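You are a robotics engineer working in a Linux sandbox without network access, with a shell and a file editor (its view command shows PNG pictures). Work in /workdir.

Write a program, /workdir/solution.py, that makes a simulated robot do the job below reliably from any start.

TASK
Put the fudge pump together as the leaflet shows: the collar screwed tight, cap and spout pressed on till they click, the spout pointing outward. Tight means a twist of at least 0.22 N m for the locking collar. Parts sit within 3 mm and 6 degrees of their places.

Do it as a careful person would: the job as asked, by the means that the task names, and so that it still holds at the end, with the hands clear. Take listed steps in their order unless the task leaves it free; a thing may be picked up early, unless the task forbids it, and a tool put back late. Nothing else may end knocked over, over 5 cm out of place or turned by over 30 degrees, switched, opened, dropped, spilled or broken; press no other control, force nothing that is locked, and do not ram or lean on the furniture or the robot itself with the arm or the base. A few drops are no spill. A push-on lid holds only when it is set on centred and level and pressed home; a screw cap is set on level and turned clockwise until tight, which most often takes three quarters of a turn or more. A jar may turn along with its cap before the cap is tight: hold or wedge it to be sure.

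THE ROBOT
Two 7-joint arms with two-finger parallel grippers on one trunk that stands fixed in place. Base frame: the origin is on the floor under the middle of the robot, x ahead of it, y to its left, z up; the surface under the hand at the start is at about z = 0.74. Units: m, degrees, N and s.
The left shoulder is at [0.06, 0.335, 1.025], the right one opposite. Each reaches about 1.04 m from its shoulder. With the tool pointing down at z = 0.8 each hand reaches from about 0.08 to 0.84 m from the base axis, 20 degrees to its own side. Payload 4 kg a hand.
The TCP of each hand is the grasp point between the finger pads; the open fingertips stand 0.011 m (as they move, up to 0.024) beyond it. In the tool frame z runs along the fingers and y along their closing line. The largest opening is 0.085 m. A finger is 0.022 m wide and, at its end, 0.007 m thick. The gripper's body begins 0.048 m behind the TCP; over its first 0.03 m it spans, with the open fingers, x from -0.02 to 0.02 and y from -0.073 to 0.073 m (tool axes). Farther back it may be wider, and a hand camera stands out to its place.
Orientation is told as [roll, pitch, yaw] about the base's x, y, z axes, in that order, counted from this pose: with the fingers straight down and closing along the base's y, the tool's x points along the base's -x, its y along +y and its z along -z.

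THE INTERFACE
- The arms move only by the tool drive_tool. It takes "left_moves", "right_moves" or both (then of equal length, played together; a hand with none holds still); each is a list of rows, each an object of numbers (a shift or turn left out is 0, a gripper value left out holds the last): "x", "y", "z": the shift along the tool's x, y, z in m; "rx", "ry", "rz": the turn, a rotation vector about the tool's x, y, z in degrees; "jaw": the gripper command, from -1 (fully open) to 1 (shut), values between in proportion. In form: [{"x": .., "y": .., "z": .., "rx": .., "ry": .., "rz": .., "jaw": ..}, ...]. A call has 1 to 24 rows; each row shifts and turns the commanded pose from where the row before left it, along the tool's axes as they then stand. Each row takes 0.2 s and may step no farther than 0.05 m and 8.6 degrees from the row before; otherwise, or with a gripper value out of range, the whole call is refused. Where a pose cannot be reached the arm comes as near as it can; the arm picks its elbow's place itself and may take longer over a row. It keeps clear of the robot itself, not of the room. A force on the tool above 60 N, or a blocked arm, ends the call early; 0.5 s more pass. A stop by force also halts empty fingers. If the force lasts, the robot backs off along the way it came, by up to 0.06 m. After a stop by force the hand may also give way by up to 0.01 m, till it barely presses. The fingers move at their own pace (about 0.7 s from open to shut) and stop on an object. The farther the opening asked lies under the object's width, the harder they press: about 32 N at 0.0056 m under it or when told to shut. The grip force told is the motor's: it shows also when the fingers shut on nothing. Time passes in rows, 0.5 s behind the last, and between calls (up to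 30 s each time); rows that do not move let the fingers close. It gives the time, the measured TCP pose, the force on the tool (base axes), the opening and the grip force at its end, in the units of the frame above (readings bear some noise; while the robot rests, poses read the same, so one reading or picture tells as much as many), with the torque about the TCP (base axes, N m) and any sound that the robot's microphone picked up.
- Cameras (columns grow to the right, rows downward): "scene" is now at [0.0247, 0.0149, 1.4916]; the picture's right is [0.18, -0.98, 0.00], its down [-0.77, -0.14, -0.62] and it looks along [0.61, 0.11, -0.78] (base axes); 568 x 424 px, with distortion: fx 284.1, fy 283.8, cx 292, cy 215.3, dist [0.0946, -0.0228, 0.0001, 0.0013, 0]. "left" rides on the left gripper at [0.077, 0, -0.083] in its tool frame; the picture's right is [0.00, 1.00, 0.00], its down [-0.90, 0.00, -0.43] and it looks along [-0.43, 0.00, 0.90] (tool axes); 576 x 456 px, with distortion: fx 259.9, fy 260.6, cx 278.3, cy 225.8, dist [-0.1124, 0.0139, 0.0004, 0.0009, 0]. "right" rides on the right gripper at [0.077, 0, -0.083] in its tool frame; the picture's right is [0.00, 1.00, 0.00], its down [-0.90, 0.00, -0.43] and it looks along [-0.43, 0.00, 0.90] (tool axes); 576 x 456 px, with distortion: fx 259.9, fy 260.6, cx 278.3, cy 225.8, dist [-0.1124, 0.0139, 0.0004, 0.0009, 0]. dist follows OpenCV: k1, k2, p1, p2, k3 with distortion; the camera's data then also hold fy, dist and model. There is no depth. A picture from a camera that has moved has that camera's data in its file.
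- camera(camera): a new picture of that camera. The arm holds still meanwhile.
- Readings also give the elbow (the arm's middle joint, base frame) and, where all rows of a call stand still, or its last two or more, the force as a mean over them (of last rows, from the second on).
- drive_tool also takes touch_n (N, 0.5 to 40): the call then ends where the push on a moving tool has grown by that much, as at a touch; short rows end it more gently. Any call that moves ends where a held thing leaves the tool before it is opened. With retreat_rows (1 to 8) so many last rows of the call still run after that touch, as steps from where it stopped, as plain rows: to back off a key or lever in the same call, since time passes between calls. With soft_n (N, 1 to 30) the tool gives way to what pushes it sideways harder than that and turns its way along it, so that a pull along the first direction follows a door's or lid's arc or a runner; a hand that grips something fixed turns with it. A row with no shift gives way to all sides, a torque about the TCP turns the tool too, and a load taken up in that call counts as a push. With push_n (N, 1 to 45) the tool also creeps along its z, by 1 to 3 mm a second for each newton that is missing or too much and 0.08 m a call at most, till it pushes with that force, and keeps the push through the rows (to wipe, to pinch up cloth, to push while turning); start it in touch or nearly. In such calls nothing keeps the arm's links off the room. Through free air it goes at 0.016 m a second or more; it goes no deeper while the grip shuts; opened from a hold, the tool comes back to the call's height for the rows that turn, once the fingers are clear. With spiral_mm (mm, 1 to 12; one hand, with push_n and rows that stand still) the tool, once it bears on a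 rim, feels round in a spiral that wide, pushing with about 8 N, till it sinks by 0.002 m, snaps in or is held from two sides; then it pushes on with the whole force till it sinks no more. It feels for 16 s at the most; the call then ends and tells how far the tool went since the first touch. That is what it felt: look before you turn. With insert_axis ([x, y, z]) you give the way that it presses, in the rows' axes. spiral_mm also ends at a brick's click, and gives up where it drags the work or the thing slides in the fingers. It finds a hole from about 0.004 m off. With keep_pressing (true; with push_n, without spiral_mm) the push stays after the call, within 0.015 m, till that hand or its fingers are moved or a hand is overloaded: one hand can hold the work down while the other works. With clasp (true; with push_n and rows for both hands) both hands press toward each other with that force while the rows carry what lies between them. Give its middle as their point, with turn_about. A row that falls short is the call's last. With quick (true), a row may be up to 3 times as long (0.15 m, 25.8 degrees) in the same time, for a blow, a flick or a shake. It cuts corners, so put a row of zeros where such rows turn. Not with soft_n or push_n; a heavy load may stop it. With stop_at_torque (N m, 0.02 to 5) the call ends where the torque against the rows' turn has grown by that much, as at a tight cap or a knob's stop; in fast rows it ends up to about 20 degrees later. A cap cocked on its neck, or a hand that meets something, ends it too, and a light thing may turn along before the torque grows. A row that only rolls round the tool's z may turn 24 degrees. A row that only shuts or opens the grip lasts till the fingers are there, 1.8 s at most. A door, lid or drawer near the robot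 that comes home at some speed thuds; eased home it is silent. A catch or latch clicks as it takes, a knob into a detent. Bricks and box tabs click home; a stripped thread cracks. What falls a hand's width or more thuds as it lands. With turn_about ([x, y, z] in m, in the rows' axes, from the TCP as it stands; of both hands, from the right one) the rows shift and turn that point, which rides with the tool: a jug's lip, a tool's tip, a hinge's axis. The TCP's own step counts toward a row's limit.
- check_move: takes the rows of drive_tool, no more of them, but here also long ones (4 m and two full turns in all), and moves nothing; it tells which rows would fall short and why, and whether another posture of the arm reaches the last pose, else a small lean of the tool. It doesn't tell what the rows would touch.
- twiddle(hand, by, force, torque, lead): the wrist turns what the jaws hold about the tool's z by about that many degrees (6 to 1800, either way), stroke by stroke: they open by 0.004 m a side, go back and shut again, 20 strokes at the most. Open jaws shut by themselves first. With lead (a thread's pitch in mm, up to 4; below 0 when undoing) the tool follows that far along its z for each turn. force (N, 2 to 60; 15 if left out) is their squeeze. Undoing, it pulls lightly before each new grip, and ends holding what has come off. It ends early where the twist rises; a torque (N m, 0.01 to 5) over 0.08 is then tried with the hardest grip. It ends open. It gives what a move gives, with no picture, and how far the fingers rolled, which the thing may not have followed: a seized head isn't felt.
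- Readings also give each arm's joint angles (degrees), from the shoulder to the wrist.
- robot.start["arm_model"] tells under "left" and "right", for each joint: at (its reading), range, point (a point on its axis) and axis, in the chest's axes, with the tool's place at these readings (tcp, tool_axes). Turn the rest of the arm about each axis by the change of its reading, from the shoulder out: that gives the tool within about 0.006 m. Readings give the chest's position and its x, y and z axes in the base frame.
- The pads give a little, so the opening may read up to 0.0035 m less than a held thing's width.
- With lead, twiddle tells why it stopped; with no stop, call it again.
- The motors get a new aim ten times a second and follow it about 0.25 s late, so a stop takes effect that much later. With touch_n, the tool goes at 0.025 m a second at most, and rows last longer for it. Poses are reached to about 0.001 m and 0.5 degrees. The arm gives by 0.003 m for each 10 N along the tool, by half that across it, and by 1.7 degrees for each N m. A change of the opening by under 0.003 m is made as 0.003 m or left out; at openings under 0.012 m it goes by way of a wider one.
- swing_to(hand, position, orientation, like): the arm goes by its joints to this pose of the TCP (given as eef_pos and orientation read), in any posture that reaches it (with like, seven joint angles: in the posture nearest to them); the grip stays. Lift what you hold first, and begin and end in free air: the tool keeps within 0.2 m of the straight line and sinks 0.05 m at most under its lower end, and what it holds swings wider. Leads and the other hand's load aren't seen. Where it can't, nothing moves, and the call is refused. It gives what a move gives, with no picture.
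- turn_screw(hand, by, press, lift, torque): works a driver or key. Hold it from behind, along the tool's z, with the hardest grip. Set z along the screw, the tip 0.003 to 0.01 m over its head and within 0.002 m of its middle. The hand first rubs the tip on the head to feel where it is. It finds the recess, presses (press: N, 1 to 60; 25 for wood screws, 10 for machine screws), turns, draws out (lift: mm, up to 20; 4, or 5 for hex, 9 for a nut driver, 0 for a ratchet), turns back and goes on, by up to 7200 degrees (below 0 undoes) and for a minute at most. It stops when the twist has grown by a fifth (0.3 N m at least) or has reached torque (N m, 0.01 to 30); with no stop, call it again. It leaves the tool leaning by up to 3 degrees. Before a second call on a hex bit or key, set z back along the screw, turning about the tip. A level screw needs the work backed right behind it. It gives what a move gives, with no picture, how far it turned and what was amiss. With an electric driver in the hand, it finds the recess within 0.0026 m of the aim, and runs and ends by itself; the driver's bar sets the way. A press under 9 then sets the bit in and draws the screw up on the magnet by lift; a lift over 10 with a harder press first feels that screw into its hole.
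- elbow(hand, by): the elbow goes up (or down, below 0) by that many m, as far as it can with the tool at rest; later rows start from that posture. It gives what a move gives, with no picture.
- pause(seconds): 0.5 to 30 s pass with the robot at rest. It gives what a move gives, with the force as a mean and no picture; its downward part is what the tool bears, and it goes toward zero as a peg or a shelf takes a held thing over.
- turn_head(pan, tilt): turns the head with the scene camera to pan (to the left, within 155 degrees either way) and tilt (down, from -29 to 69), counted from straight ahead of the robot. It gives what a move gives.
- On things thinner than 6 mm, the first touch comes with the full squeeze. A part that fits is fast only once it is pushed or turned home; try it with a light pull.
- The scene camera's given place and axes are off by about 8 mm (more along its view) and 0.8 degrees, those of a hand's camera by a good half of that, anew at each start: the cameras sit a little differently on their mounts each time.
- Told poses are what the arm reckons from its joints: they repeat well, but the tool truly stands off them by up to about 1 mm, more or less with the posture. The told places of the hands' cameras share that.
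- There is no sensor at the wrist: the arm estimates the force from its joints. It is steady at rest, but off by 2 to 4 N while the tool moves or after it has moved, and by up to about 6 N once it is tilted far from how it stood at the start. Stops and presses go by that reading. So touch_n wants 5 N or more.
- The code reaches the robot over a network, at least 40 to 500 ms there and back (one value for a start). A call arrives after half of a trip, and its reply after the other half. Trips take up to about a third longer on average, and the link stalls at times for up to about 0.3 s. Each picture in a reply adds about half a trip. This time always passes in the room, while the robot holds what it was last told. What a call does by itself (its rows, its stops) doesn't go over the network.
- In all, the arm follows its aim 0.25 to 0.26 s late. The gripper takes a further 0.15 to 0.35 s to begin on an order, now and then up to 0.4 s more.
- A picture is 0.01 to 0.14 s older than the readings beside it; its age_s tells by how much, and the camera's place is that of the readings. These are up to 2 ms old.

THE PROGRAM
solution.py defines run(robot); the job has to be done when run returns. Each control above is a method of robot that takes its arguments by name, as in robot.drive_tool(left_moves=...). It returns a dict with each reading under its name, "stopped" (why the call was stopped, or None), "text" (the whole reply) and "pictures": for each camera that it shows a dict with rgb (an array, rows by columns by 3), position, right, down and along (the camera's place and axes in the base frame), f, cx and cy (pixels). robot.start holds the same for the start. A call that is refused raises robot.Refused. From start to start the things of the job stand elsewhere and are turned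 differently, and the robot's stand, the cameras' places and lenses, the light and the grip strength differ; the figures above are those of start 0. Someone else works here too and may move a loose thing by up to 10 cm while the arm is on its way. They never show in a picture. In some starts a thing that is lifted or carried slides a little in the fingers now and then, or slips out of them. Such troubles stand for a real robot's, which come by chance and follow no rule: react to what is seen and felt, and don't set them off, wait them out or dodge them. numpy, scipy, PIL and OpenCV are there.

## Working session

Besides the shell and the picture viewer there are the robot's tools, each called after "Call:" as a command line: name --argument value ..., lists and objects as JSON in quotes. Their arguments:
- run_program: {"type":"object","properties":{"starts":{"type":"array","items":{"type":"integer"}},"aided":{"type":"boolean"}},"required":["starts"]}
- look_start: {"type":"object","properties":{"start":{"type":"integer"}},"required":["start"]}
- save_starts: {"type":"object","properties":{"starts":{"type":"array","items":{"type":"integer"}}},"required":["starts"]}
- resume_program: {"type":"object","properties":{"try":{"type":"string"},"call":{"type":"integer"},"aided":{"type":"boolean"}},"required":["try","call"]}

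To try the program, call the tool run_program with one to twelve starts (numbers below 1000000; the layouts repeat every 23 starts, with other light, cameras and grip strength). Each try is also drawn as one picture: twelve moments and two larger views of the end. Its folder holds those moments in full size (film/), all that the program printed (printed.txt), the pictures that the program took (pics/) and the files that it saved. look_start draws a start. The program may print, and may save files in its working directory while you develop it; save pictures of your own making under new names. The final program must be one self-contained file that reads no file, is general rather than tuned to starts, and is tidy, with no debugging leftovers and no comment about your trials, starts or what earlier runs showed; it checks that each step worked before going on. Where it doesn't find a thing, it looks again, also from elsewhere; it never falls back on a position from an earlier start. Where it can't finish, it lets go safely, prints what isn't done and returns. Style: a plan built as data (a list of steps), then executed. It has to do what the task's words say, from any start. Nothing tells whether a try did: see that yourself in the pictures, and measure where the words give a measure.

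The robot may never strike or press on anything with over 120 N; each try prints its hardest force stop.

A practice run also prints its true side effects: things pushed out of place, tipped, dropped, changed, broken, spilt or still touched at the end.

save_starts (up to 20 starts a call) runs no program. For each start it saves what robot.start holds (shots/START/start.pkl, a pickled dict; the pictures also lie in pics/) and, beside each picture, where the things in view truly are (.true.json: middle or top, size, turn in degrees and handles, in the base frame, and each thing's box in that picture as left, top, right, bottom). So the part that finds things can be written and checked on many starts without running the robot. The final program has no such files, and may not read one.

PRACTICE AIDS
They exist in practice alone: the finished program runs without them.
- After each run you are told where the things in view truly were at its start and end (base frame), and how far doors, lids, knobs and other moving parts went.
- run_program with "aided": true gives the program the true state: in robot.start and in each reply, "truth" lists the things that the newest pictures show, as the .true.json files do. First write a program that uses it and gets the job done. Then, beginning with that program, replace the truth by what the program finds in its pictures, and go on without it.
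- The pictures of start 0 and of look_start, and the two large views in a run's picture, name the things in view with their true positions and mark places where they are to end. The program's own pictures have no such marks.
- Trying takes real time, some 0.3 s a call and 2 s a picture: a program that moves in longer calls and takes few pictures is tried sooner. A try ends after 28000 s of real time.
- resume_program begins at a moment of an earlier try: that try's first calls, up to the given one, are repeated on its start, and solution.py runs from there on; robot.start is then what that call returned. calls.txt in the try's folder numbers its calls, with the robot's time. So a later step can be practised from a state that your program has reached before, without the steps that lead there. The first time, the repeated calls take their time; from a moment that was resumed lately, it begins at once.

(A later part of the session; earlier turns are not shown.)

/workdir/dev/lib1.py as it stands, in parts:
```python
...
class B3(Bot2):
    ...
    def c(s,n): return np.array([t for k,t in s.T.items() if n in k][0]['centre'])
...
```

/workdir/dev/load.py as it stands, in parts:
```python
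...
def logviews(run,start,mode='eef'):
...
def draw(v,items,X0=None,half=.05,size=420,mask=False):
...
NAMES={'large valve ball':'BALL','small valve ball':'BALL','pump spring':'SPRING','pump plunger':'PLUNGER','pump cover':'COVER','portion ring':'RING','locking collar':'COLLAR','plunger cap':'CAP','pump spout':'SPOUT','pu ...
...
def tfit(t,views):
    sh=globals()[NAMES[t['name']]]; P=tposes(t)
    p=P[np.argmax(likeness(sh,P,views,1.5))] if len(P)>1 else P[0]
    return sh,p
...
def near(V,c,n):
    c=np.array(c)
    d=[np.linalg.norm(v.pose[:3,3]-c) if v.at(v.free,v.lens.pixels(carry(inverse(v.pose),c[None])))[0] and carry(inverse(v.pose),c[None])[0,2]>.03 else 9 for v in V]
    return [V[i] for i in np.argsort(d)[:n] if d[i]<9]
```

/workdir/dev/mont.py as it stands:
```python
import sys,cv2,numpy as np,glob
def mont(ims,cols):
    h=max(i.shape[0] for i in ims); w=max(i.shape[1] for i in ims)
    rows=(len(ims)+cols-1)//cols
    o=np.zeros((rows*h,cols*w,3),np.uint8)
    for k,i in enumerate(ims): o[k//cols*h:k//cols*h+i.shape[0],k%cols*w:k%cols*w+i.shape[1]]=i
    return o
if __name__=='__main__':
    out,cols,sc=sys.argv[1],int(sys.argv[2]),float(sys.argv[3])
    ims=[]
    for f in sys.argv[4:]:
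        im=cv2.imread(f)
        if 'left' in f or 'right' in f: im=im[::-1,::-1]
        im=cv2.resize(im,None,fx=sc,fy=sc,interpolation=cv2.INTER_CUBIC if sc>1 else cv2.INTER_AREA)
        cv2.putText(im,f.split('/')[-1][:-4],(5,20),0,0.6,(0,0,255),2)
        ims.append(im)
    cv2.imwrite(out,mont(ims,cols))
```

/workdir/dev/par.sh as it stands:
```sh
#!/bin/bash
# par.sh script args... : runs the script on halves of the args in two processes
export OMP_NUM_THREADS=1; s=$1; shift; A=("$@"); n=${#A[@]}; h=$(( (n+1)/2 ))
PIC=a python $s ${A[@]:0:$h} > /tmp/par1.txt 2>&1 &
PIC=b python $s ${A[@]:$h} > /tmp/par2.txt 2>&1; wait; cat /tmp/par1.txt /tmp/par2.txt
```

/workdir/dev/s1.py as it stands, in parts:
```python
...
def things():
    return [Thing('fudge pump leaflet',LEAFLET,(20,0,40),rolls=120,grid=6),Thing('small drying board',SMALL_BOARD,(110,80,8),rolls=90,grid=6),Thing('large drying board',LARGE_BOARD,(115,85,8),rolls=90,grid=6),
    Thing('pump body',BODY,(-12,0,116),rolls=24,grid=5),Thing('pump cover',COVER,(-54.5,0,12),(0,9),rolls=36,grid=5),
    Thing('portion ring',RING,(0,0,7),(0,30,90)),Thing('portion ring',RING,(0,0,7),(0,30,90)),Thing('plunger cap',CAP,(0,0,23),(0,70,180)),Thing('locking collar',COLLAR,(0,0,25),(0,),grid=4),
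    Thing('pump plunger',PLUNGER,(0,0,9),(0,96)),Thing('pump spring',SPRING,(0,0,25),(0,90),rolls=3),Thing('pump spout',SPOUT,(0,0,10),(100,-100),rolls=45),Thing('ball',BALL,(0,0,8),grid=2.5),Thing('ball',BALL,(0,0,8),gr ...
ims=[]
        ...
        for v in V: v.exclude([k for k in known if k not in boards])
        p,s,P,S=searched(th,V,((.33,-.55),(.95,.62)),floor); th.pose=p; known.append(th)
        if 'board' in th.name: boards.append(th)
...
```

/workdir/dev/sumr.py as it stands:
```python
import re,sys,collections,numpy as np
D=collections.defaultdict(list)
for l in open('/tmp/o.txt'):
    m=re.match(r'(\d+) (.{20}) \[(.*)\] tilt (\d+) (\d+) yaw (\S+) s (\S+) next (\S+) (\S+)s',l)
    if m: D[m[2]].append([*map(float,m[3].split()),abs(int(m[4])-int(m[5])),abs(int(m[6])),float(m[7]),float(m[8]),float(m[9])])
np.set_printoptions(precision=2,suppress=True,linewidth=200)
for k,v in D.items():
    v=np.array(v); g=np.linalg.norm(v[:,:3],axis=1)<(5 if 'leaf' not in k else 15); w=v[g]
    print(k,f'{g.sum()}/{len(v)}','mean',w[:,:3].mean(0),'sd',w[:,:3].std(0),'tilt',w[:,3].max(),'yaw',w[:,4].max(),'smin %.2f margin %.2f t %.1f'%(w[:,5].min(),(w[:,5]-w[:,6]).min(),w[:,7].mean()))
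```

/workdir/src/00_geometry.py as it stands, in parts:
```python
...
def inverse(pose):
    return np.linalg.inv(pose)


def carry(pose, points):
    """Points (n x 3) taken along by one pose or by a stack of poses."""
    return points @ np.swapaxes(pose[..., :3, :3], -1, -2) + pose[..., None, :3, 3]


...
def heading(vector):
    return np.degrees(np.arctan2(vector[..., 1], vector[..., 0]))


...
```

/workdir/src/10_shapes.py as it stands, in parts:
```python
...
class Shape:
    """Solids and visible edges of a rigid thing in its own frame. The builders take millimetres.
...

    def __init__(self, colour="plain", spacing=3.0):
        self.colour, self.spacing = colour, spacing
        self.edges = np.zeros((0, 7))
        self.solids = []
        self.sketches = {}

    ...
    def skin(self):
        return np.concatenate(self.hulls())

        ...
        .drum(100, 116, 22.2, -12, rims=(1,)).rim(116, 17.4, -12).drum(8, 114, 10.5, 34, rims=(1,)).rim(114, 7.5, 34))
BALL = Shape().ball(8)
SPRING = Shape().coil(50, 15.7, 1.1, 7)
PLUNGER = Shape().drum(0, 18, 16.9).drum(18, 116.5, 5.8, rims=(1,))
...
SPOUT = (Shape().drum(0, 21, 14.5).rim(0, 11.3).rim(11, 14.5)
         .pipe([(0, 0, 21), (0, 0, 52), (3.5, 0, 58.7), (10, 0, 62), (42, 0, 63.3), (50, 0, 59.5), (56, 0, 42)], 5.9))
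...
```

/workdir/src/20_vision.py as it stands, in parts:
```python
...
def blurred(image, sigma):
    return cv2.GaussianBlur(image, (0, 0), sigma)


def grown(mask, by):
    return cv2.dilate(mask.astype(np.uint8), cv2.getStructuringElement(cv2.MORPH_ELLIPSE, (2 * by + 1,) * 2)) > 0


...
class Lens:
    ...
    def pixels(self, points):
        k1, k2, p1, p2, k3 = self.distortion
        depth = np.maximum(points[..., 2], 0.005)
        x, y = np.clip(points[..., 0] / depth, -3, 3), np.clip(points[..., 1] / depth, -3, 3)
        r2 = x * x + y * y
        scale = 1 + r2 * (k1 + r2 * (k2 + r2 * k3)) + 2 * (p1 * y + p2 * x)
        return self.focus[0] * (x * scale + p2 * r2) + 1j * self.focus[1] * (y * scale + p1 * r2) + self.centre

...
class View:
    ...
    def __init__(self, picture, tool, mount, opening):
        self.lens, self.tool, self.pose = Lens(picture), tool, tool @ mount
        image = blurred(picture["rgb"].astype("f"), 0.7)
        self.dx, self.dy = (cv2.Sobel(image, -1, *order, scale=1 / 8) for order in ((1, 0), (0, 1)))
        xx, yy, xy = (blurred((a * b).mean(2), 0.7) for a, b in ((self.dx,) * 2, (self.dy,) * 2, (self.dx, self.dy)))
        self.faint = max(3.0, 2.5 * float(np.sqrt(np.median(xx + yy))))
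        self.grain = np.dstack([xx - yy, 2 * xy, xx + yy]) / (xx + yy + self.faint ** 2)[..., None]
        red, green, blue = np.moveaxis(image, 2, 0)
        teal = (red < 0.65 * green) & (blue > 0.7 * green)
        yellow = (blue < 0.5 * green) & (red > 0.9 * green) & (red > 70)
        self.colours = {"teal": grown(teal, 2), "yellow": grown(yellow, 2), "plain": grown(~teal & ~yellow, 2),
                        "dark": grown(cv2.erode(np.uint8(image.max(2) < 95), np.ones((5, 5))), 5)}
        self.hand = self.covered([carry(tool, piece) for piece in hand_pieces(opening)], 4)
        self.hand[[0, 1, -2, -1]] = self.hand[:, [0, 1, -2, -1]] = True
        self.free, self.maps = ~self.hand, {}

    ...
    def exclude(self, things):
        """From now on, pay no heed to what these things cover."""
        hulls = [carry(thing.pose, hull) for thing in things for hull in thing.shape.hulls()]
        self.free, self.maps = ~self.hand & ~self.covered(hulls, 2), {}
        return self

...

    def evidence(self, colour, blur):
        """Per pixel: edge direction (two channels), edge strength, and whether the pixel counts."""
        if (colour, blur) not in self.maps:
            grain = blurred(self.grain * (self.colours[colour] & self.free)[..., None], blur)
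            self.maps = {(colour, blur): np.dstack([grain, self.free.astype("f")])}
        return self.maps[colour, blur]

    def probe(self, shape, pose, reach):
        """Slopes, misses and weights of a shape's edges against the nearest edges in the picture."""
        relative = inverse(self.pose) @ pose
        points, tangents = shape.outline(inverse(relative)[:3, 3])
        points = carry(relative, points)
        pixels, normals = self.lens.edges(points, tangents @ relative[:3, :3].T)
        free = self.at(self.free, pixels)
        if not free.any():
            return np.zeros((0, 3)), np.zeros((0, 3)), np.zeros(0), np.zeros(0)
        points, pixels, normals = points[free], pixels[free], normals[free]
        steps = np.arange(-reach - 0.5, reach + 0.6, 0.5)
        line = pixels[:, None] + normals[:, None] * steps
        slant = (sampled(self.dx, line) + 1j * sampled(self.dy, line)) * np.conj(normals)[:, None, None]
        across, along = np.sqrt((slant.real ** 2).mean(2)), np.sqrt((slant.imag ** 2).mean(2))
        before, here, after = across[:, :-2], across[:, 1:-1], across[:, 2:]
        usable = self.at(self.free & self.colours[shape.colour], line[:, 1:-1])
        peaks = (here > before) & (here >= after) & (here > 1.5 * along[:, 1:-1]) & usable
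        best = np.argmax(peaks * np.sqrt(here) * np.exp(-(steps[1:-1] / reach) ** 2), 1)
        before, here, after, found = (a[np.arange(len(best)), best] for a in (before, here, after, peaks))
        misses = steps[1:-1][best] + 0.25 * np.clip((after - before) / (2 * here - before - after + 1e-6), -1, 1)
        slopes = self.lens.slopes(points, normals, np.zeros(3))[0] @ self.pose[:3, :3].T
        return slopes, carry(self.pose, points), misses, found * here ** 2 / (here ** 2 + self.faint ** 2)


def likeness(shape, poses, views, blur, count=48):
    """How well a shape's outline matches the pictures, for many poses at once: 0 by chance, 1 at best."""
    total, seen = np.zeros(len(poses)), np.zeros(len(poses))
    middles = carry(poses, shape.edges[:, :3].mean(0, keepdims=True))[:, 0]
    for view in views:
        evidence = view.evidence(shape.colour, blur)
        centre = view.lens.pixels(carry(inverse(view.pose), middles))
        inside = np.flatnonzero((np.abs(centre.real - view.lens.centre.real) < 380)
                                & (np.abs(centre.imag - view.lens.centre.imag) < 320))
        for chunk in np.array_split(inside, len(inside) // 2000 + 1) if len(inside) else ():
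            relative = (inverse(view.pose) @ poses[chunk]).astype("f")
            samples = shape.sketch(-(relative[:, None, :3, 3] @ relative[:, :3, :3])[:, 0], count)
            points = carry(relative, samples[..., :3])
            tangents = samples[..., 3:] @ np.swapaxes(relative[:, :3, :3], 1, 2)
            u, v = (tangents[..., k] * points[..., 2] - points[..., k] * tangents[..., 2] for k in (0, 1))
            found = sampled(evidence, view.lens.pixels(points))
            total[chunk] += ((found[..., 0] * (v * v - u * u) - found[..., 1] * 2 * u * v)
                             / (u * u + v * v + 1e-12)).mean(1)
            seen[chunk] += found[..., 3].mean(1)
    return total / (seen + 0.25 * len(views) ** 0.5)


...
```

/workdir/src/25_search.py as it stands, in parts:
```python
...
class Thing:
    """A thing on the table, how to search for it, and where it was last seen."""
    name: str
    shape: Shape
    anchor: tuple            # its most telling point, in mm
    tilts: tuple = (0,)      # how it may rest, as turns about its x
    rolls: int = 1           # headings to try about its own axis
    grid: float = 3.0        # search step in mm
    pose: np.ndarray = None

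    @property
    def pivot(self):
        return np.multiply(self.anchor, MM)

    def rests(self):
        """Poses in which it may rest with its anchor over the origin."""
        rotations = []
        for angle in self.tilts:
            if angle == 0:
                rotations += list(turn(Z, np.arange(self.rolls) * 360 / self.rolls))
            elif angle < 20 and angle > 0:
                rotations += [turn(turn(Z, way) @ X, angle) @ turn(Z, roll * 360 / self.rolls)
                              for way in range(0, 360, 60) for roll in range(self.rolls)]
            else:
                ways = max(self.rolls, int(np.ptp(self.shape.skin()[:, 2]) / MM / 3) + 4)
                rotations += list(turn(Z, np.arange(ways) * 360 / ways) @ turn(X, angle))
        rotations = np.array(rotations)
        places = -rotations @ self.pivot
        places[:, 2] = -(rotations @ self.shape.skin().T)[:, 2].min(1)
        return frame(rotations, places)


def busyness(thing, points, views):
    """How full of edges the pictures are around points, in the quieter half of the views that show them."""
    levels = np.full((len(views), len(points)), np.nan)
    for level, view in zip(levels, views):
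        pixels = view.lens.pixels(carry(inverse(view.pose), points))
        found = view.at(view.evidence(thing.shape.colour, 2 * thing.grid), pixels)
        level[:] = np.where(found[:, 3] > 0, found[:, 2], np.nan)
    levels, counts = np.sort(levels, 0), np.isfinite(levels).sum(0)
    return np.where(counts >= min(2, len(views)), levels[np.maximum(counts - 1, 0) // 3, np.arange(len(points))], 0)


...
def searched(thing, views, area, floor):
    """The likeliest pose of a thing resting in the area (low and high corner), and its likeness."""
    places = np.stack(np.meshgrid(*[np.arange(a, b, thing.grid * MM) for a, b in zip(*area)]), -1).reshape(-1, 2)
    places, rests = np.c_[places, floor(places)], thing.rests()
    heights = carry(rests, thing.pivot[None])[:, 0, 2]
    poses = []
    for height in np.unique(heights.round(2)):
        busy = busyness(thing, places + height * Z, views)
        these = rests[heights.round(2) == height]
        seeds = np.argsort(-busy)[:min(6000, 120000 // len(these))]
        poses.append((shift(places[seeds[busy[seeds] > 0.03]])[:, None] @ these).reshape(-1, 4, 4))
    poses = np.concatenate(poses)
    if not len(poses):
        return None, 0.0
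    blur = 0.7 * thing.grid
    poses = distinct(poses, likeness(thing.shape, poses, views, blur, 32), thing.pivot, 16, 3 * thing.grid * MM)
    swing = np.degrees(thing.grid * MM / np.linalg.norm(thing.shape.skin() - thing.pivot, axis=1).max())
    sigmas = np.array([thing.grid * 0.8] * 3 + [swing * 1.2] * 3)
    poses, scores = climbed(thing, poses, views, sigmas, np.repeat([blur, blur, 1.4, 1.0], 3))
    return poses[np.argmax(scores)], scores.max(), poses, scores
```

View /workdir/pics/a.png

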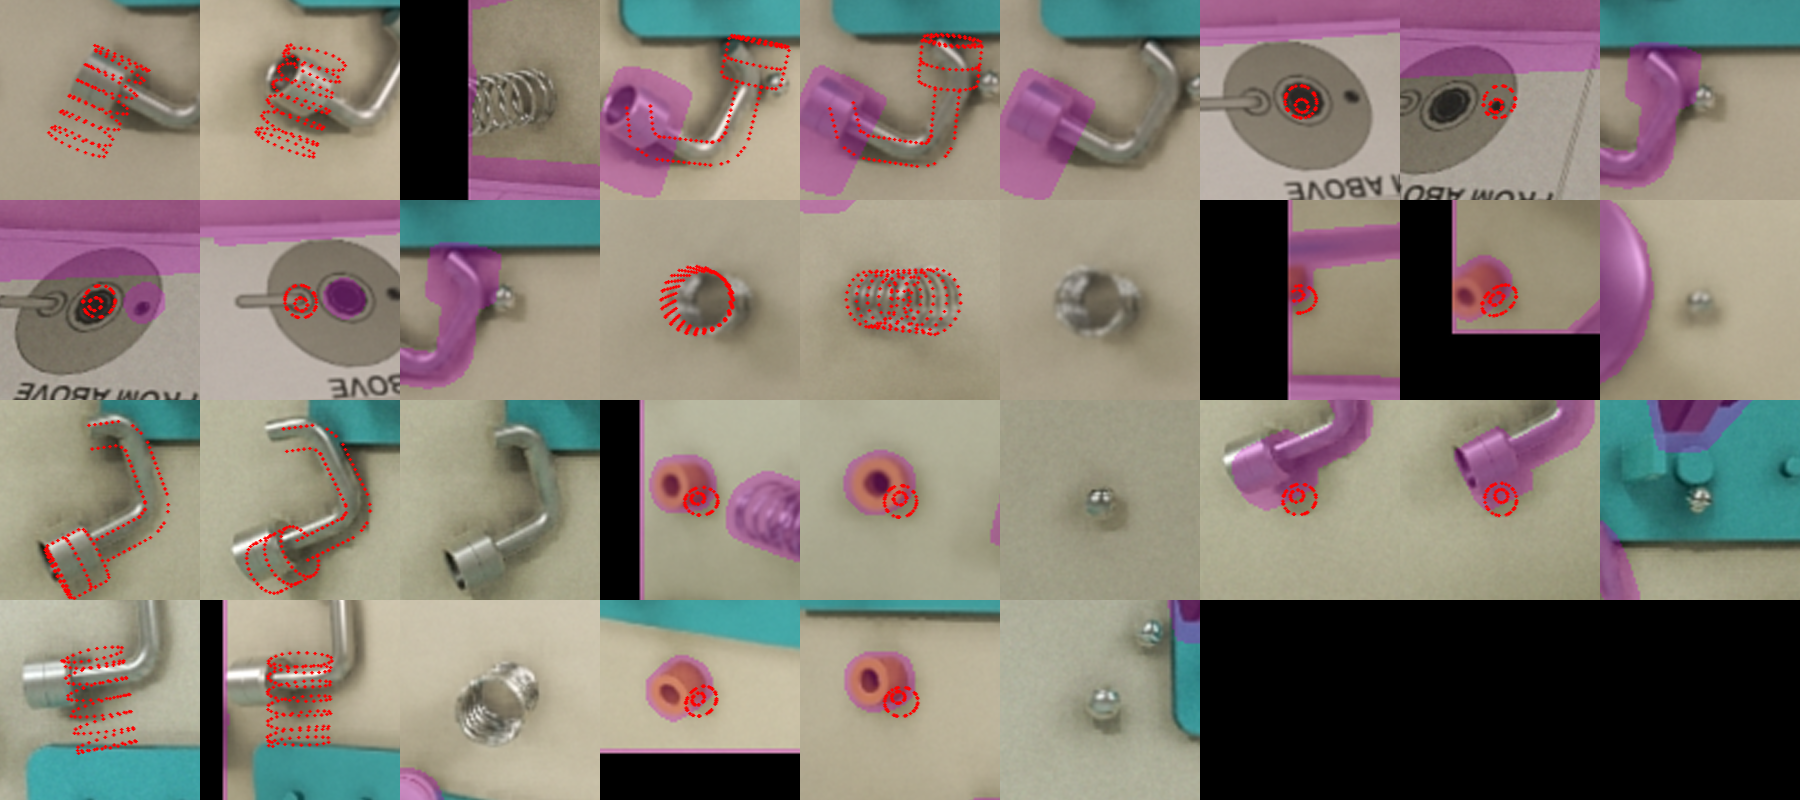

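```bash
cd /workdir; cat > /tmp/t.py <<'E'
exec(open('/workdir/dev/load.py').read())
for st in (0,2,3,4,5,6,7,8,9,10,11,12):
    V,M=logviews(f'017_start{st}',st); T={}
    for v in V:
        for t in v.truth: T[t['name'],tuple(t['centre']) if 'portion' in t['name'] else 0]=t
    class K: pass
    kn=[]
    for t in T.values():
        if t['name'] in NAMES and 'ball' not in t['name'] and 'board' not in t['name']:
            k=K(); k.shape,k.pose=tfit(t,V); kn.append(k)
    pl=np.stack(np.meshgrid(np.arange(.33,.95,.002),np.arange(-.55,.62,.002)),-1).reshape(-1,2)
    B=[t for t in T.values() if 'ball' in t['name']]
    out=[]
    for z in sorted({round(b['centre'][2]+.003,3) for b in B}|{.751,.759})[:0]+[.751,.759]:
        P=np.c_[pl,np.full(len(pl),z)]; L=[]
        for v in V:
            v.exclude(kn); g=np.log(v.rgb.min(2).astype('f')+30); g=blurred(g,1.); 
            top=g-cv2.morphologyEx(g,cv2.MORPH_OPEN,cv2.getStructuringElement(cv2.MORPH_ELLIPSE,(11,11)))
            # brighter than the whole ring round it
            k=np.zeros((15,15),np.uint8); cv2.circle(k,(7,7),6,1,1)
            d=g-cv2.dilate(g,k); d=cv2.dilate(d,np.ones((5,5)))
            px=v.lens.pixels(carry(inverse(v.pose),P)); L.append(np.where(v.at(v.free,px),v.at(d,px),np.nan))
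        L=np.sort(np.array(L),0); n=np.isfinite(L).sum(0); out.append(np.where(n>=2,L[np.maximum(n-1,0)//3,np.arange(len(P))],-1))
    s=np.max(out,0); dist=np.array([np.linalg.norm(pl-b['centre'][:2],axis=1) for b in B])
    bg=np.where(dist.min(0)>.015,s,-1)
    print(st,[(round(float(s[d<.006].max()),2),b['centre'][2]) for d,b in zip(dist,B)],'bg %.2f'%bg.max(),pl[bg.argmax()])
E
python /tmp/t.py
```

```text
0 [(0.15, 0.749), (0.11, 0.747)] bg 0.06 [ 0.6  -0.22]
2 [(0.22, 0.757), (0.09, 0.747)] bg 0.08 [ 0.72 -0.17]
3 [(0.13, 0.757), (0.08, 0.747)] bg 0.05 [ 0.6  -0.27]
4 [(0.06, 0.749), (0.24, 0.755)] bg 0.05 [ 0.6  -0.27]
5 [(0.19, 0.749), (0.03, 0.747)] bg 0.08 [ 0.69 -0.14]
6 [(0.2, 0.757), (0.28, 0.755)] bg 0.09 [ 0.65 -0.22]
7 [(0.08, 0.749), (0.31, 0.755)] bg 0.08 [ 0.76 -0.15]
8 [(0.08, 0.749), (0.06, 0.747)] bg 0.04 [ 0.61 -0.22]
9 [(0.14, 0.749), (0.09, 0.747)] bg 0.06 [ 0.57 -0.11]
10 [(0.18, 0.749), (0.1, 0.747)] bg 0.06 [ 0.61 -0.07]
11 [(0.0, 0.749), (0.08, 0.747)] bg 0.04 [ 0.7  -0.25]
12 [(0.05, 0.749), (0.01, 0.747)] bg 0.19 [0.63 0.24]
```

```bash
cd /workdir; python - <<'E'
s=open('/tmp/t.py').read()
a=s.index("            v.exclude(kn)"); b=s.index("            px=v.lens")
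s=s[:a]+'''            v.exclude(kn); im=blurred(v.rgb.astype('f'),.7); r,g,b=np.moveaxis(im,2,0); teal=(r<.72*g)&(b>.7*g)
            g=np.log(g+20); dx,dy=(cv2.Sobel(g,-1,*o,scale=1/8)*(v.free&~teal) for o in((1,0),(0,1)))
            xx,yy,xy=(blurred(a*b,3) for a,b in((dx,dx),(dy,dy),(dx,dy)))
            d=100*np.sqrt(np.maximum(xx+yy-np.hypot(xx-yy,2*xy),0))
            if z==.751 and st in SHOW:
              for b in B:
                if near([v],b['centre'],1): IM.append(draw(v,[],b['centre'],.025,120))
'''+s[b:]
s="IM=[];SHOW=(0,2,5,8,11,12)\n"+s+"\ncv2.imwrite('/workdir/pics/a.png',mont(IM,14))"
open('/tmp/t.py','w').write(s)
E
python /tmp/t.py
```

```text
0 [(6.35, 0.749), (8.32, 0.747)] bg 5.57 [ 0.73 -0.19]
2 [(6.68, 0.757), (3.94, 0.747)] bg 2.23 [ 0.51 -0.18]
3 [(6.31, 0.757), (4.57, 0.747)] bg 4.51 [0.94 0.51]
4 [(5.62, 0.749), (7.24, 0.755)] bg 5.20 [0.64 0.41]
5 [(7.33, 0.749), (7.54, 0.747)] bg 5.96 [ 0.68 -0.25]
6 [(8.99, 0.757), (7.53, 0.755)] bg 2.73 [0.63 0.26]
7 [(5.23, 0.749), (3.83, 0.755)] bg 3.61 [ 0.8  -0.23]
8 [(6.6, 0.749), (5.17, 0.747)] bg 4.41 [0.94 0.51]
9 [(6.15, 0.749), (4.41, 0.747)] bg 4.21 [ 0.65 -0.55]
10 [(7.76, 0.749), (5.38, 0.747)] bg 2.98 [0.52 0.28]
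11 [(5.37, 0.749), (5.4, 0.747)] bg 5.23 [0.94 0.45]
12 [(5.37, 0.749), (5.03, 0.747)] bg 4.82 [0.94 0.5 ]
```

View /workdir/pics/a.png

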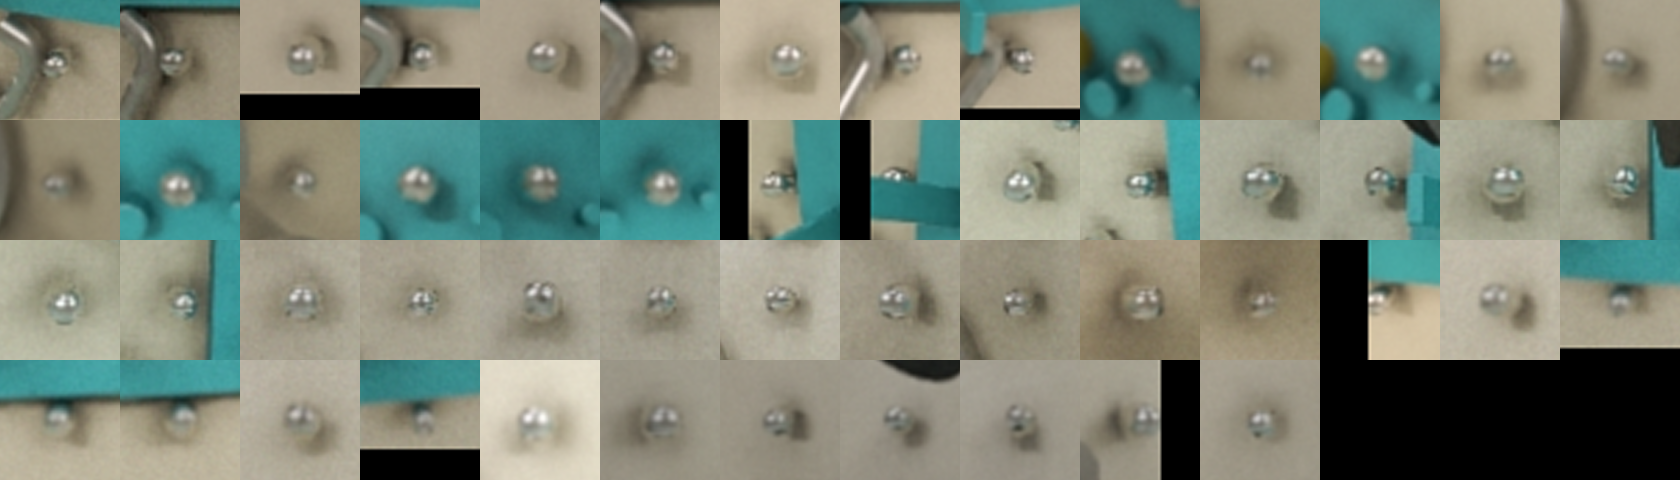

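```bash
cd /workdir; python - <<'E'
s=open('/tmp/t.py').read()
a=s.index("            v.exclude(kn)"); b=s.index("            if z==.751")
s=s[:a]+'''            v.exclude(kn); g=blurred(np.log(v.rgb[...,0].astype('f')+80),SG)
            xx,yy,xy=(cv2.Sobel(g,-1,*o,scale=1/4) for o in((2,0),(0,2),(1,1)))
            d=100*SG**2*(-xx-yy-np.hypot(xx-yy,2*xy)); d=cv2.dilate(d,np.ones((3,3)))
'''+s[b:]
s="import sys;SG=float(sys.argv[1])\n"+s.replace("(.33,.95,.002)","(.33,.92,.002)").replace("[.751,.759]:","[.750,.758]:")
open('/tmp/t.py','w').write(s)
E
python /tmp/t.py 1.5 > /tmp/a & python /tmp/t.py 2.2 > /tmp/b; wait; paste /tmp/a /tmp/b
```

```text
0 [(7.72, 0.749), (9.76, 0.747)] bg 7.81 [ 0.73 -0.19]	0 [(4.31, 0.749), (7.26, 0.747)] bg 5.12 [ 0.69 -0.14]
2 [(12.62, 0.757), (3.45, 0.747)] bg 4.07 [ 0.72 -0.17]	2 [(20.67, 0.757), (3.74, 0.747)] bg 5.03 [0.66 0.25]
3 [(14.73, 0.757), (3.12, 0.747)] bg 7.20 [ 0.6  -0.32]	3 [(20.09, 0.757), (0.32, 0.747)] bg 4.91 [0.67 0.15]
4 [(6.51, 0.749), (21.88, 0.755)] bg 5.54 [ 0.6  -0.27]	4 [(1.17, 0.749), (25.89, 0.755)] bg 4.56 [ 0.6  -0.27]
5 [(8.75, 0.749), (9.5, 0.747)] bg 6.74 [ 0.6  -0.17]	5 [(7.94, 0.749), (3.51, 0.747)] bg 5.77 [0.64 0.26]
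6 [(15.27, 0.757), (16.73, 0.755)] bg 6.60 [ 0.65 -0.27]	6 [(21.56, 0.757), (27.71, 0.755)] bg 6.24 [ 0.65 -0.27]
7 [(5.01, 0.749), (16.18, 0.755)] bg 4.78 [ 0.76 -0.15]	7 [(4.54, 0.749), (25.94, 0.755)] bg 4.74 [ 0.76 -0.15]
8 [(7.55, 0.749), (3.81, 0.747)] bg 5.44 [ 0.6  -0.27]	8 [(4.25, 0.749), (1.58, 0.747)] bg 4.93 [ 0.69 -0.29]
9 [(8.07, 0.749), (4.69, 0.747)] bg 5.96 [0.73 0.41]	9 [(6.66, 0.749), (4.41, 0.747)] bg 5.46 [0.66 0.32]
10 [(11.64, 0.749), (5.32, 0.747)] bg 5.95 [ 0.6  -0.17]	10 [(5.29, 0.749), (3.42, 0.747)] bg 4.06 [0.65 0.32]
11 [(3.14, 0.749), (5.19, 0.747)] bg 6.40 [ 0.62 -0.33]	11 [(1.6, 0.749), (2.12, 0.747)] bg 5.00 [ 0.62 -0.33]
12 [(7.87, 0.749), (2.77, 0.747)] bg 10.58 [0.63 0.24]	12 [(3.68, 0.749), (1.25, 0.747)] bg 9.42 [0.63 0.24]Traceback (most recent call last):
  File "/tmp/t.py", line 31, in <module>
    cv2.imwrite('/workdir/pics/a.png',mont(IM,14))
                                      ~~~~^^^^^^^
  File "/workdir/dev/mont.py", line 3, in mont
    h=max(i.shape[0] for i in ims); w=max(i.shape[1] for i in ims)
ValueError: max() iterable argument is empty
Traceback (most recent call last):
  File "/tmp/t.py", line 31, in <module>
    cv2.imwrite('/workdir/pics/a.png',mont(IM,14))
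                                      ~~~~^^^^^^^
  File "/workdir/dev/mont.py", line 3, in mont
    h=max(i.shape[0] for i in ims); w=max(i.shape[1] for i in ims)
ValueError: max() iterable argument is empty
```

```bash
cd /workdir; python - <<'E'
s=open('/workdir/src/20_vision.py').read()
a=s.index('        self.grain = '); b=s.index('        self.hand = self.covered')
s=s[:a]+'''        self.grain = np.dstack([xx - yy, 2 * xy]) / (xx + yy + self.faint ** 2)[..., None]
        red, green, blue = np.moveaxis(image, 2, 0)
        self.green = green
        teal = (red < 0.7 * green) & (blue > 0.7 * green)
        yellow = (blue < 0.5 * green) & (red > 0.9 * green) & (red > 70)
        self.colours = {"teal": teal, "yellow": yellow, "plain": ~teal & ~yellow,
                        "dark": ~grown(image.max(2) > 95, 2)}
        self.gates = {colour: grown(mask, 5 if colour == "dark" else 2) for colour, mask in self.colours.items()}
'''+s[b:]
a=s.index('    def evidence('); b=s.index('    def probe(')
s=s[:a]+'''    def sparkle(self):
        """How strongly edges of all directions meet at each pixel, as they do on small shiny things."""
        dx, dy = (d[..., 1] / (self.green + 20) * (self.free & self.colours["plain"]) for d in (self.dx, self.dy))
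        xx, yy, xy = (blurred(a * b, 3) for a, b in ((dx, dx), (dy, dy), (dx, dy)))
        least = np.maximum(xx + yy - np.hypot(xx - yy, 2 * xy), 0)
        return least / (least + 0.04 ** 2)

    def evidence(self, colour, blur):
        """Per pixel: edge direction (two channels), presence of such a thing, and whether the pixel counts."""
        if colour not in self.maps:
            presence = self.sparkle() if colour == "plain" else self.colours[colour] & self.free
            self.maps = {colour: np.dstack([self.grain * (self.gates[colour] & self.free)[..., None], presence])}
        if blur not in self.maps:
            self.maps = {colour: self.maps[colour], blur: np.dstack([blurred(self.maps[colour], blur), self.free])}
        return self.maps[blur]

'''+s[b:]
s=s.replace("self.free & self.colours[shape.colour], line","self.free & self.gates[shape.colour], line")
s=s.replace('''            total[chunk] += ((found[..., 0] * (v * v - u * u) - found[..., 1] * 2 * u * v)
                             / (u * u + v * v + 1e-12)).mean(1)
''','''            match = (found[..., 0] * (v * v - u * u) - found[..., 1] * 2 * u * v) / (u * u + v * v + 1e-12)
            total[chunk] += (match + shape.sparkle * found[..., 2]).mean(1)
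''')
open('/workdir/src/20_vision.py','w').write(s)
s=open('/workdir/src/10_shapes.py').read()
s=s.replace('''colour="plain", spacing=3.0):
        self.colour, self.spacing = colour, spacing''','''colour="plain", spacing=3.0, sparkle=0.0):
        self.colour, self.spacing, self.sparkle = colour, spacing, sparkle''').replace("BALL = Shape()","BALL = Shape(sparkle=1)").replace("SPRING = Shape()","SPRING = Shape(sparkle=0.5)")
open('/workdir/src/10_shapes.py','w').write(s)
s=open('/workdir/src/25_search.py').read()
s=s.replace("def rests(self):","def rests(self):").replace("        rotations = np.array(rotations)\n","        rotations = np.array([r for r in rotations if abs(heading(r[:, 0])) <= self.facing])\n").replace("    pose: np.ndarray = None","    facing: float = 180      # how far its x may point from straight ahead\n    pose: np.ndarray = None")
s=s.replace("view.evidence(thing.shape.colour, 2 * thing.grid)","view.evidence(thing.shape.colour, thing.grid ** 2 / 2)").replace("> 0.03]","> 0.01]")
s=s.replace("swing * 1.2","min(swing * 2, 12)")
open('/workdir/src/25_search.py','w').write(s)
s=open('/workdir/dev/s1.py').read()
s=s.replace("(20,0,40),rolls=120,grid=6","(20,0,40),rolls=120,grid=6,facing=30").replace("(110,80,8)","(0,0,8)").replace("(115,85,8)","(0,0,8)").replace("rolls=90,grid=6","rolls=60,grid=7")
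s=s.replace("Thing('pump spring',SPRING,(0,0,25),(0,90),rolls=3),Thing('pump spout',SPOUT,(0,0,10),(100,-100),rolls=45)","Thing('pump spout',SPOUT,(0,0,10),(98,-98),rolls=45),Thing('pump spring',SPRING,(0,0,25),(0,90),rolls=3)").replace("(.95,.62)","(.92,.62)")
open('/workdir/dev/s1.py','w').write(s)
E
dev/par.sh dev/s1.py 0 2 3 4 5 6 7 8 9 10 11 12 > /tmp/o.txt; grep -B1 -e 'true score' -e Error /tmp/o.txt | grep -v '^--';python dev/sumr.py
```

```text
0 ball                 [-11.05 -21.86  -3.65] tilt 21 0 yaw 163 s 1.58 next 0.76 0.4s
   true score [0.73]
0 ball                 [-12.95 -21.95  -2.11] tilt 27 0 yaw 159 s 1.72 next 0.77 0.4s
   true score [0.73]
3 ball                 [ -19.14 -173.32  -17.5 ] tilt 13 0 yaw 91 s 0.79 next 0.69 0.5s
   true score [0.03]
4 pump spout           [ 4.88  2.69 -3.14] tilt 95 103 yaw 7 s 0.29 next 0.18 1.3s
   true score [0.01]
7 ball                 [   6.09 -170.6    -8.84] tilt 9 0 yaw 135 s 0.74 next 0.55 0.5s
   true score [0.53]
8 plunger cap          [ 76.59 606.07  -8.05] tilt 2 0 yaw -176 s 0.55 next 0.54 0.5s
   true score [0.52]
8 pump spring          [  37.13 -455.29   -2.01] tilt 13 0 yaw 66 s 0.51 next 0.47 1.3s
   true score [0.46]
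8 ball                 [-59.82 -55.25  -0.66] tilt 37 0 yaw 126 s 0.66 next 0.63 0.5s
   true score [0.35]
9 pump spring          [2.35 8.81 7.13] tilt 29 0 yaw 165 s 0.41 next 0.29 1.2s
   true score [0.38]
12 ball                 [ 3.33  1.27 -6.24] tilt 28 0 yaw 144 s 0.74 next 0.57 0.6s
   true score [0.64]
12 ball                 [234.99 176.58  -7.11] tilt 20 0 yaw 21 s 0.59 next 0.57 0.5s
   true score [0.52]
fudge pump leaflet   12/12 mean [0.63 0.55 1.48] sd [0.75 0.42 1.22] tilt 2.0 yaw 90.0 smin 0.36 margin 0.11 t 0.9
small drying board   12/12 mean [ 0.08  0.42 -0.8 ] sd [0.53 0.59 0.76] tilt 2.0 yaw 1.0 smin 0.40 margin 0.21 t 1.4
large drying board   12/12 mean [ 0.64  0.53 -1.71] sd [0.53 0.47 0.45] tilt 2.0 yaw 1.0 smin 0.33 margin 0.08 t 1.4
pump body            12/12 mean [ 0.39  0.13 -0.57] sd [0.36 0.38 0.74] tilt 1.0 yaw 3.0 smin 0.52 margin 0.40 t 1.2
pump cover           12/12 mean [ 0.47  0.03 -0.25] sd [0.66 0.5  0.36] tilt 1.0 yaw 1.0 smin 0.57 margin 0.32 t 3.4
portion ring         24/24 mean [0.62 0.41 0.09] sd [0.41 0.63 0.75] tilt 12.0 yaw 177.0 smin 0.49 margin 0.00 t 0.4
plunger cap          11/12 mean [ 0.57  0.34 -0.4 ] sd [0.67 0.46 0.95] tilt 6.0 yaw 124.0 smin 0.58 margin 0.16 t 0.6
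locking collar       12/12 mean [ 0.57  0.33 -0.57] sd [0.55 0.83 0.73] tilt 8.0 yaw 169.0 smin 0.39 margin 0.09 t 0.4
pump plunger         12/12 mean [ 0.19 -0.23 -0.46] sd [0.52 0.99 1.16] tilt 3.0 yaw 178.0 smin 0.38 margin 0.16 t 1.5
pump spout           11/12 mean [0.91 0.09 0.13] sd [0.94 0.7  1.23] tilt 3.0 yaw 4.0 smin 0.33 margin 0.11 t 1.3
pump spring          10/12 mean [ 0.49  0.64 -0.46] sd [1.1  2.17 1.47] tilt 11.0 yaw 177.0 smin 0.43 margin 0.12 t 1.3
ball                 17/24 mean [0.06 0.25 0.54] sd [0.86 1.1  2.66] tilt 36.0 yaw 168.0 smin 0.55 margin 0.00 t 0.5
```

```bash
cd /workdir; python - <<'E'
s=open('/workdir/src/20_vision.py').read()
s=s.replace('''            self.maps = {colour: self.maps[colour], blur: np.dstack([blurred(self.maps[colour], blur), self.free])}
''','''            soft = blurred(self.maps[colour], blur) * self.free[..., None]
            self.maps = {colour: self.maps[colour], blur: np.dstack([soft, self.free])}
''')
open('/workdir/src/20_vision.py','w').write(s)
s=open('/workdir/src/25_search.py').read()
s=s.replace('''    return poses[np.argmax(scores)], scores.max(), poses, scores''','''    lowest = carry(poses, thing.shape.skin())[..., 2].min(1)
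    scores -= 20 * (np.maximum(TABLE - 2 * MM - lowest, 0) + np.maximum(lowest - TABLE - 2 * BOARD, 0))
    return poses[np.argmax(scores)], scores.max(), poses, scores''')
open('/workdir/src/25_search.py','w').write(s)
E
dev/par.sh dev/s1.py 0 2 3 4 5 6 7 8 9 10 11 12 > /tmp/o.txt; grep -B1 -e 'true score' -e Error /tmp/o.txt | grep -v '^--';python dev/sumr.py | tail -6; python -c "
import cv2,numpy as np
cv2.imwrite('pics/c.png',np.vstack([cv2.imread('pics/a.png'),cv2.imread('pics/b.png')]))"
```

```text
8 pump spring          [0.2  7.98 4.96] tilt 18 0 yaw 74 s 0.46 next 0.00 1.6s
   true score [0.45]
8 ball                 [ 2.6   0.36 -4.42] tilt 39 0 yaw -168 s 0.57 next 0.47 0.6s
   true score [0.57]
9 pump spring          [2.   8.31 4.04] tilt 15 0 yaw 53 s 0.40 next 0.00 1.5s
   true score [0.37]
12 ball                 [ 3.09  1.35 -5.88] tilt 18 0 yaw 127 s 0.66 next 0.50 0.5s
   true score [0.64]
plunger cap          12/12 mean [ 0.62  0.36 -0.34] sd [0.61 0.47 0.82] tilt 6.0 yaw 176.0 smin 0.54 margin 0.10 t 0.7
locking collar       12/12 mean [ 0.52  0.18 -0.58] sd [0.6  0.65 0.73] tilt 8.0 yaw 176.0 smin 0.35 margin 0.20 t 0.5
pump plunger         12/12 mean [ 0.2  -0.19 -0.44] sd [0.53 1.01 1.02] tilt 3.0 yaw 178.0 smin 0.33 margin 0.16 t 1.7
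pump spout           12/12 mean [1.08 0.25 0.11] sd [1.08 0.76 0.93] tilt 7.0 yaw 8.0 smin 0.29 margin 0.12 t 1.5
pump spring          10/12 mean [0.56 0.64 0.59] sd [0.98 2.36 1.06] tilt 10.0 yaw 178.0 smin 0.41 margin 0.14 t 1.5
ball                 22/24 mean [-0.08  0.19  0.22] sd [0.91 1.05 2.43] tilt 153.0 yaw 162.0 smin 0.51 margin 0.00 t 0.5
```

```bash
cd /workdir; python - <<'E'
import pickle,numpy as np
np.set_printoptions(precision=4,suppress=True,linewidth=200)
for k in (0,7):
  s=pickle.load(open(f'shots/{k}/start.pkl','rb'))
  print(s['chest position'],s['chest axes'])
  for h in('left','right')[:2 if k==0 else 0]:
    m=s['arm_model'][h]
    print({k:np.array(v).round(4).tolist() for k,v in m.items()})
print([k for k in s])
print([ (np.round(pickle.load(open(f'shots/{k}/start.pkl','rb'))['chest position'],3).tolist()) for k in range(0,23,4)])
E
cat dev/lib1.py; cat dev/e9.py | tail -45
```

```text
[0.0001, 0.0002, 1.0249] [[1.0, -0.0004, 0.0], [0.0004, 1.0, 0.0], [0.0, 0.0, 1.0]]
Z=np.array([0,0,1.])
def tool(az,lean=0): return turn(Z,az)@turn([0,1,0],-lean)@np.diag([1.,-1,-1])
def tip(w): return np.interp(w,[0,.02,.04,.06,.085],[.0241,.0242,.0225,.0189,.011])
class B3(Bot2):
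    def __init__(s,robot):
        s.r=robot; s.last=robot.start; s.n=0; s.log=[]; s.T={}
        st=robot.start
        if 'arm_model' not in st:
            print('no arm model'); st=pickle.load(open('/workdir/shots/1/start.pkl','rb'))
        s.k={h:Kinematics(st,h) for h in('left','right')}
        s.up(robot.start)
    def up(s,r):
        rings=[t for t in r.get('truth') or [] if 'portion' in t['name']]
        if rings: s.rings=rings
        for t in r.get('truth') or []: s.T[t['name']]=t
    def see(s,*cams,show=()):
        for c in cams:
            r=s.r.camera(camera=c); s.up(r)
            s.log.append(('',c,r['pictures'][c],r.get('truth'),{k:v for k,v in s.last.items() if k not in('pictures','truth','arm_model')}))
            for t in r.get('truth') or []:
                if any(k in t['name'] for k in show): print('   ',c,t['name'],t['centre'],t['yaw'],t['tilt'],t['foot_top_z'])
    def c(s,n): return np.array([t for k,t in s.T.items() if n in k][0]['centre'])
    def t(s,n): return [t for k,t in s.T.items() if n in k][0]
    def rest(s): s.last=s.r.pause(seconds=0.5)
    def swing(s,h,p,R):
        p=np.asarray(p,float)
        J,ok=s.k[h].postures(frame(R,p)[None]); J=J[0][ok[0]]
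        if not len(J): raise RuntimeError(f'NOIK {h} {p}')
        q=np.array(s.last[h+'_joint angles']); j=J[np.argmin(np.abs(J[:,2])*3+np.abs(J-q).sum(1)*.2)]
        s.last=s.r.swing_to(hand=h,position=[float(x) for x in p],orientation=[float(x) for x in R2rpy(R)],like=[float(x) for x in j])
        if s.last['stopped']: print('swing',s.last['stopped'])
        s.rest()
    def go(s,h,p,R=None,step=.03,ang=6,tag=None,**kw):
        p0,Ra=s.pose(h); p=np.asarray(p,float); R=Ra if R is None else R
        rows=s.rows(p0,Ra,p,R,step,ang)
        for i in range(0,len(rows),24):
            r=s.drive(h,rows[i:i+24],**kw)
            if r['stopped']: break
        stop=r['stopped']; snd=[(k,v) for k,v in r.items() if 'heard' in k]
        s.rest(); e=(s.pose(h)[0]-p)*1000
        if tag or stop or snd or np.abs(e).max()>1.5: print(tag or 'go',h,np.round(p,4),'err',np.round(e,1),'F',s.last[h+'_contact_force'],'M',s.last[h+'_moment'],'w',s.last[h+'_gripper_width'],(stop or '')[:60],snd or '')
        return stop
    def by(s,h,d,**kw): return s.go(h,s.pose(h)[0]+d,**kw)
    def say(s,r,tag=''):
        print(tag,' | '.join(l for l in r['text'].replace('heard:\n','heard:').split('\n') if l and not l.startswith(('left_j','right_j','left_el','right_el','chest','head','left joints','right joints','truth','time')) and not l.startswith('right' if s.h=='left' else 'left'))[:900])
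    def pick(s,h,p,R,w,wo=None,back=.1):
        # p: point that ends between the pads at the TCP
        s.h=h; s.swing(h,p+Z*back,R); s.jaw(h,wo or w+.02); s.go(h,p,R,step=.02,touch_n=None) if 0 else s.go(h,p,R,step=.02)
        s.jaw(h,0); s.rest(); print('grip',h,s.last[h+'_gripper_width'],s.last[h+'_finger_force'],s.last[h+'_contact_force'])
        s.go(h,p+Z*back,R,step=.02,tag='lifted')
    def spiral(s,h,push=10,mm=4):
        s.h=h; R=s.pose(h)[1]
        r=s.drive(h,[{},{}],push_n=push,spiral_mm=mm,insert_axis=[float(x) for x in R.T@-Z]); s.say(r,'spiral'); s.rest()
    def align(s,h,n,xy):
        s.see(h); d=np.r_[np.array(xy)-s.c(n)[:2],0]; print('align',n,np.round(d*1000,1),s.t(n)['yaw'],s.t(n)['tilt'])
        if np.abs(d).max()>.0006: s.by(h,d); s.see(h,show=[n])
def gp(R,w,zlow,d=.002):
    # TCP offset from the part's foot for lowest pad corner at zlow
    cs=[R@[x,0,tip(w)] for x in(-.011,.011)]; c=min(cs,key=lambda c:c[2]); f=R[:,2]*[1,1,0]; f=f/(np.linalg.norm(f)+1e-9)
    return Z*zlow-c-f*d
def run(robot):
    b=B3(robot); b.rest(); b.by('right',[0,-.1,.1]); b.see('scene'); h=b.h='left'
    o=np.array([.65,.054,.846]); w=.013
    G=tool(180); g=np.array([.007,0,.046+tip(w)]); S=turn(Z,180)
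    b.swing(h,o+S@g+Z*.06,S@G); b.jaw(h,.04); b.see(h); b.go(h,o+S@g,S@G); b.jaw(h,0); b.rest(); b.say(b.last); b.see(h,show=['spout'])
    b.drive(h,[dict(rz=-7.5)]*12,turn_about=[.007,0,0]); b.rest(); b.say(b.last); b.see(h,show=['spout','body'])
    for k in range(12):
        r=b.drive(h,[dict(z=.002),{},{}]); b.see(h); print(r[h+'_eef_pos'],r[h+'_contact_force'],r.get('heard'),b.t('spout')['foot_top_z'],b.t('spout')['yaw'],b.t('spout')['tilt'])
    b.drive(h,[dict(z=-.006)]*3); b.rest()
    for k in range(4):
        r=b.drive(h,[dict(z=-.003),{},{}]); b.see(h); print(r[h+'_eef_pos'],r[h+'_contact_force'],r.get('heard'),b.t('spout')['foot_top_z'],b.t('body')['foot_top_z'])
    b.drive(h,[dict(z=.004)]*2); b.rest()
    for k in range(3):
        r=b.drive(h,[dict(rz=5.),{},{}],turn_about=[.007,0,0]); b.see(h); print(r[h+'_moment'],r.get('heard'),b.t('spout')['yaw'],b.t('body')['yaw'])Traceback (most recent call last):
  File "<stdin>", line 8, in <module>
numpy._core._exceptions._UFuncOutputCastingError: Cannot cast ufunc 'multiply' output from dtype('float64') to dtype('bool') with casting rule 'same_kind'
```

```bash
cd /workdir; python - <<'E'
import pickle,numpy as np
for k in (0,7):
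  s=pickle.load(open(f'shots/{k}/start.pkl','rb'))
  print(s['chest position'],s['chest axes'])
  for h in('left','right')[:2 if k==0 else 0]:
    print(s['arm_model'][h])
print([k for k in s])
print([ (np.round(pickle.load(open(f'shots/{k}/start.pkl','rb'))['chest position'],3).tolist()) for k in range(0,23,4)])
E
ls runs; cat runs/015_start1/calls.txt | cut -c1-150 | tail -75 | head -30
```

```text
[0.0001, 0.0002, 1.0249] [[1.0, -0.0004, 0.0], [0.0004, 1.0, 0.0], [0.0, 0.0, 1.0]]
{'at': [-0.33, 31.62, -37.25, 75.51, 18.86, 78.94, 143.68], 'range': [[-175.0, 175.0], [-126.0, 126.0], [-175.0, 175.0], [2.0, 145.0], [-175.0, 175.0], [-117.0, 117.0], [-175.0, 175.0]], 'point': [[0.06, 0.33, -0.1284], [0.06, 0.3354, 0.0], [0.1702, 0.3424, 0.1792], [0.2772, 0.3379, 0.3603], [0.4388, 0.2117, 0.3225], [0.5225, 0.1499, 0.3023], [0.5225, 0.1497, 0.1349]], 'axis': [[0.0, 0.0, -1.0], [-0.0058, 1.0, 0.0], [0.5242, 0.003, 0.8516], [0.5108, 0.799, -0.3173], [0.7909, -0.5814, -0.191], [0.5923, 0.8057, 0.0001], [0.0007, -0.0004, -1.0]], 'slides': [False, False, False, False, False, False, False], 'tcp': [0.5226, 0.1497, -0.0072], 'tool_axes': [[-1.0, 0.0001, -0.0007], [0.0001, 1.0, -0.0004], [0.0007, -0.0004, -1.0]]}
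{'at': [-33.09, 33.37, -70.56, 88.98, 31.5, 80.13, 139.98], 'range': [[-175.0, 175.0], [-126.0, 126.0], [-175.0, 175.0], [2.0, 145.0], [-175.0, 175.0], [-117.0, 117.0], [-175.0, 175.0]], 'point': [[0.06, -0.33, -0.1284], [0.0571, -0.3345, 0.0], [0.1505, -0.403, 0.1757], [0.2445, -0.4617, 0.3547], [0.3989, -0.3252, 0.323], [0.4789, -0.2581, 0.3052], [0.4787, -0.257, 0.1377]], 'axis': [[0.0, 0.0, 1.0], [0.5459, 0.8378, 0.0], [-0.4609, 0.3003, -0.8351], [-0.4782, 0.7087, 0.5187], [-0.7557, -0.6329, 0.1681], [-0.6415, 0.7671, 0.0042], [0.0001, -0.0054, 1.0]], 'slides': [False, False, False, False, False, False, False], 'tcp': [0.4787, -0.2562, -0.0043], 'tool_axes': [[-1.0, 0.002, 0.0001], [0.002, 1.0, 0.0054], [-0.0001, 0.0054, -1.0]]}
[0.0001, 0.0, 1.025] [[1.0, -0.0004, 0.0], [0.0004, 1.0, 0.0], [0.0, 0.0, 1.0]]
['stopped', 'text', 'time', 'left_eef_pos', 'left_orientation', 'left_contact_force', 'left_moment', 'left_gripper_width', 'left_finger_force', 'left_joint angles', 'left_elbow', 'right_eef_pos', 'right_orientation', 'right_contact_force', 'right_moment', 'right_gripper_width', 'right_finger_force', 'right_joint angles', 'right_elbow', 'chest position', 'chest axes', 'head pan, tilt', 'pictures', 'arm_model']
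[[0.0, 0.0, 1.025], [0.0, 0.0, 1.025], [0.0, -0.0, 1.025], [0.0, 0.0, 1.025], [0.0, -0.0, 1.025], [0.0, -0.0, 1.025]]
003_start0
004_start0
005_start0
006_start1
007_start1
008_start1
009_start1
010_start1
011_start1
012_start1
013_start1
014_start1
015_start1
016_start1
017_start0
017_start10
017_start11
017_start12
017_start2
017_start3
017_start4
017_start5
017_start6
017_start7
017_start8
017_start9
1 1.1 s pause
2 8.3 s swing_to
3 9.4 s pause
4 9.5 s camera
5 9.7 s camera
6 22.6 s swing_to
7 23.7 s pause
8 23.8 s camera
9 24.6 s swing_to
10 25.7 s pause
11 26.9 s drive_tool
12 28.7 s drive_tool
13 29.8 s pause
14 31.1 s drive_tool
15 32.2 s pause
16 34.0 s drive_tool
17 35.1 s pause
18 35.2 s camera
19 36.5 s drive_tool
20 37.5 s pause
21 37.6 s check_move
22 40.0 s drive_tool
23 41.1 s pause
24 44.3 s drive_tool
25 45.4 s pause
26 48.0 s drive_tool
27 49.1 s pause
28 50.9 s drive_tool
29 52.0 s pause
30 52.1 s camera
```

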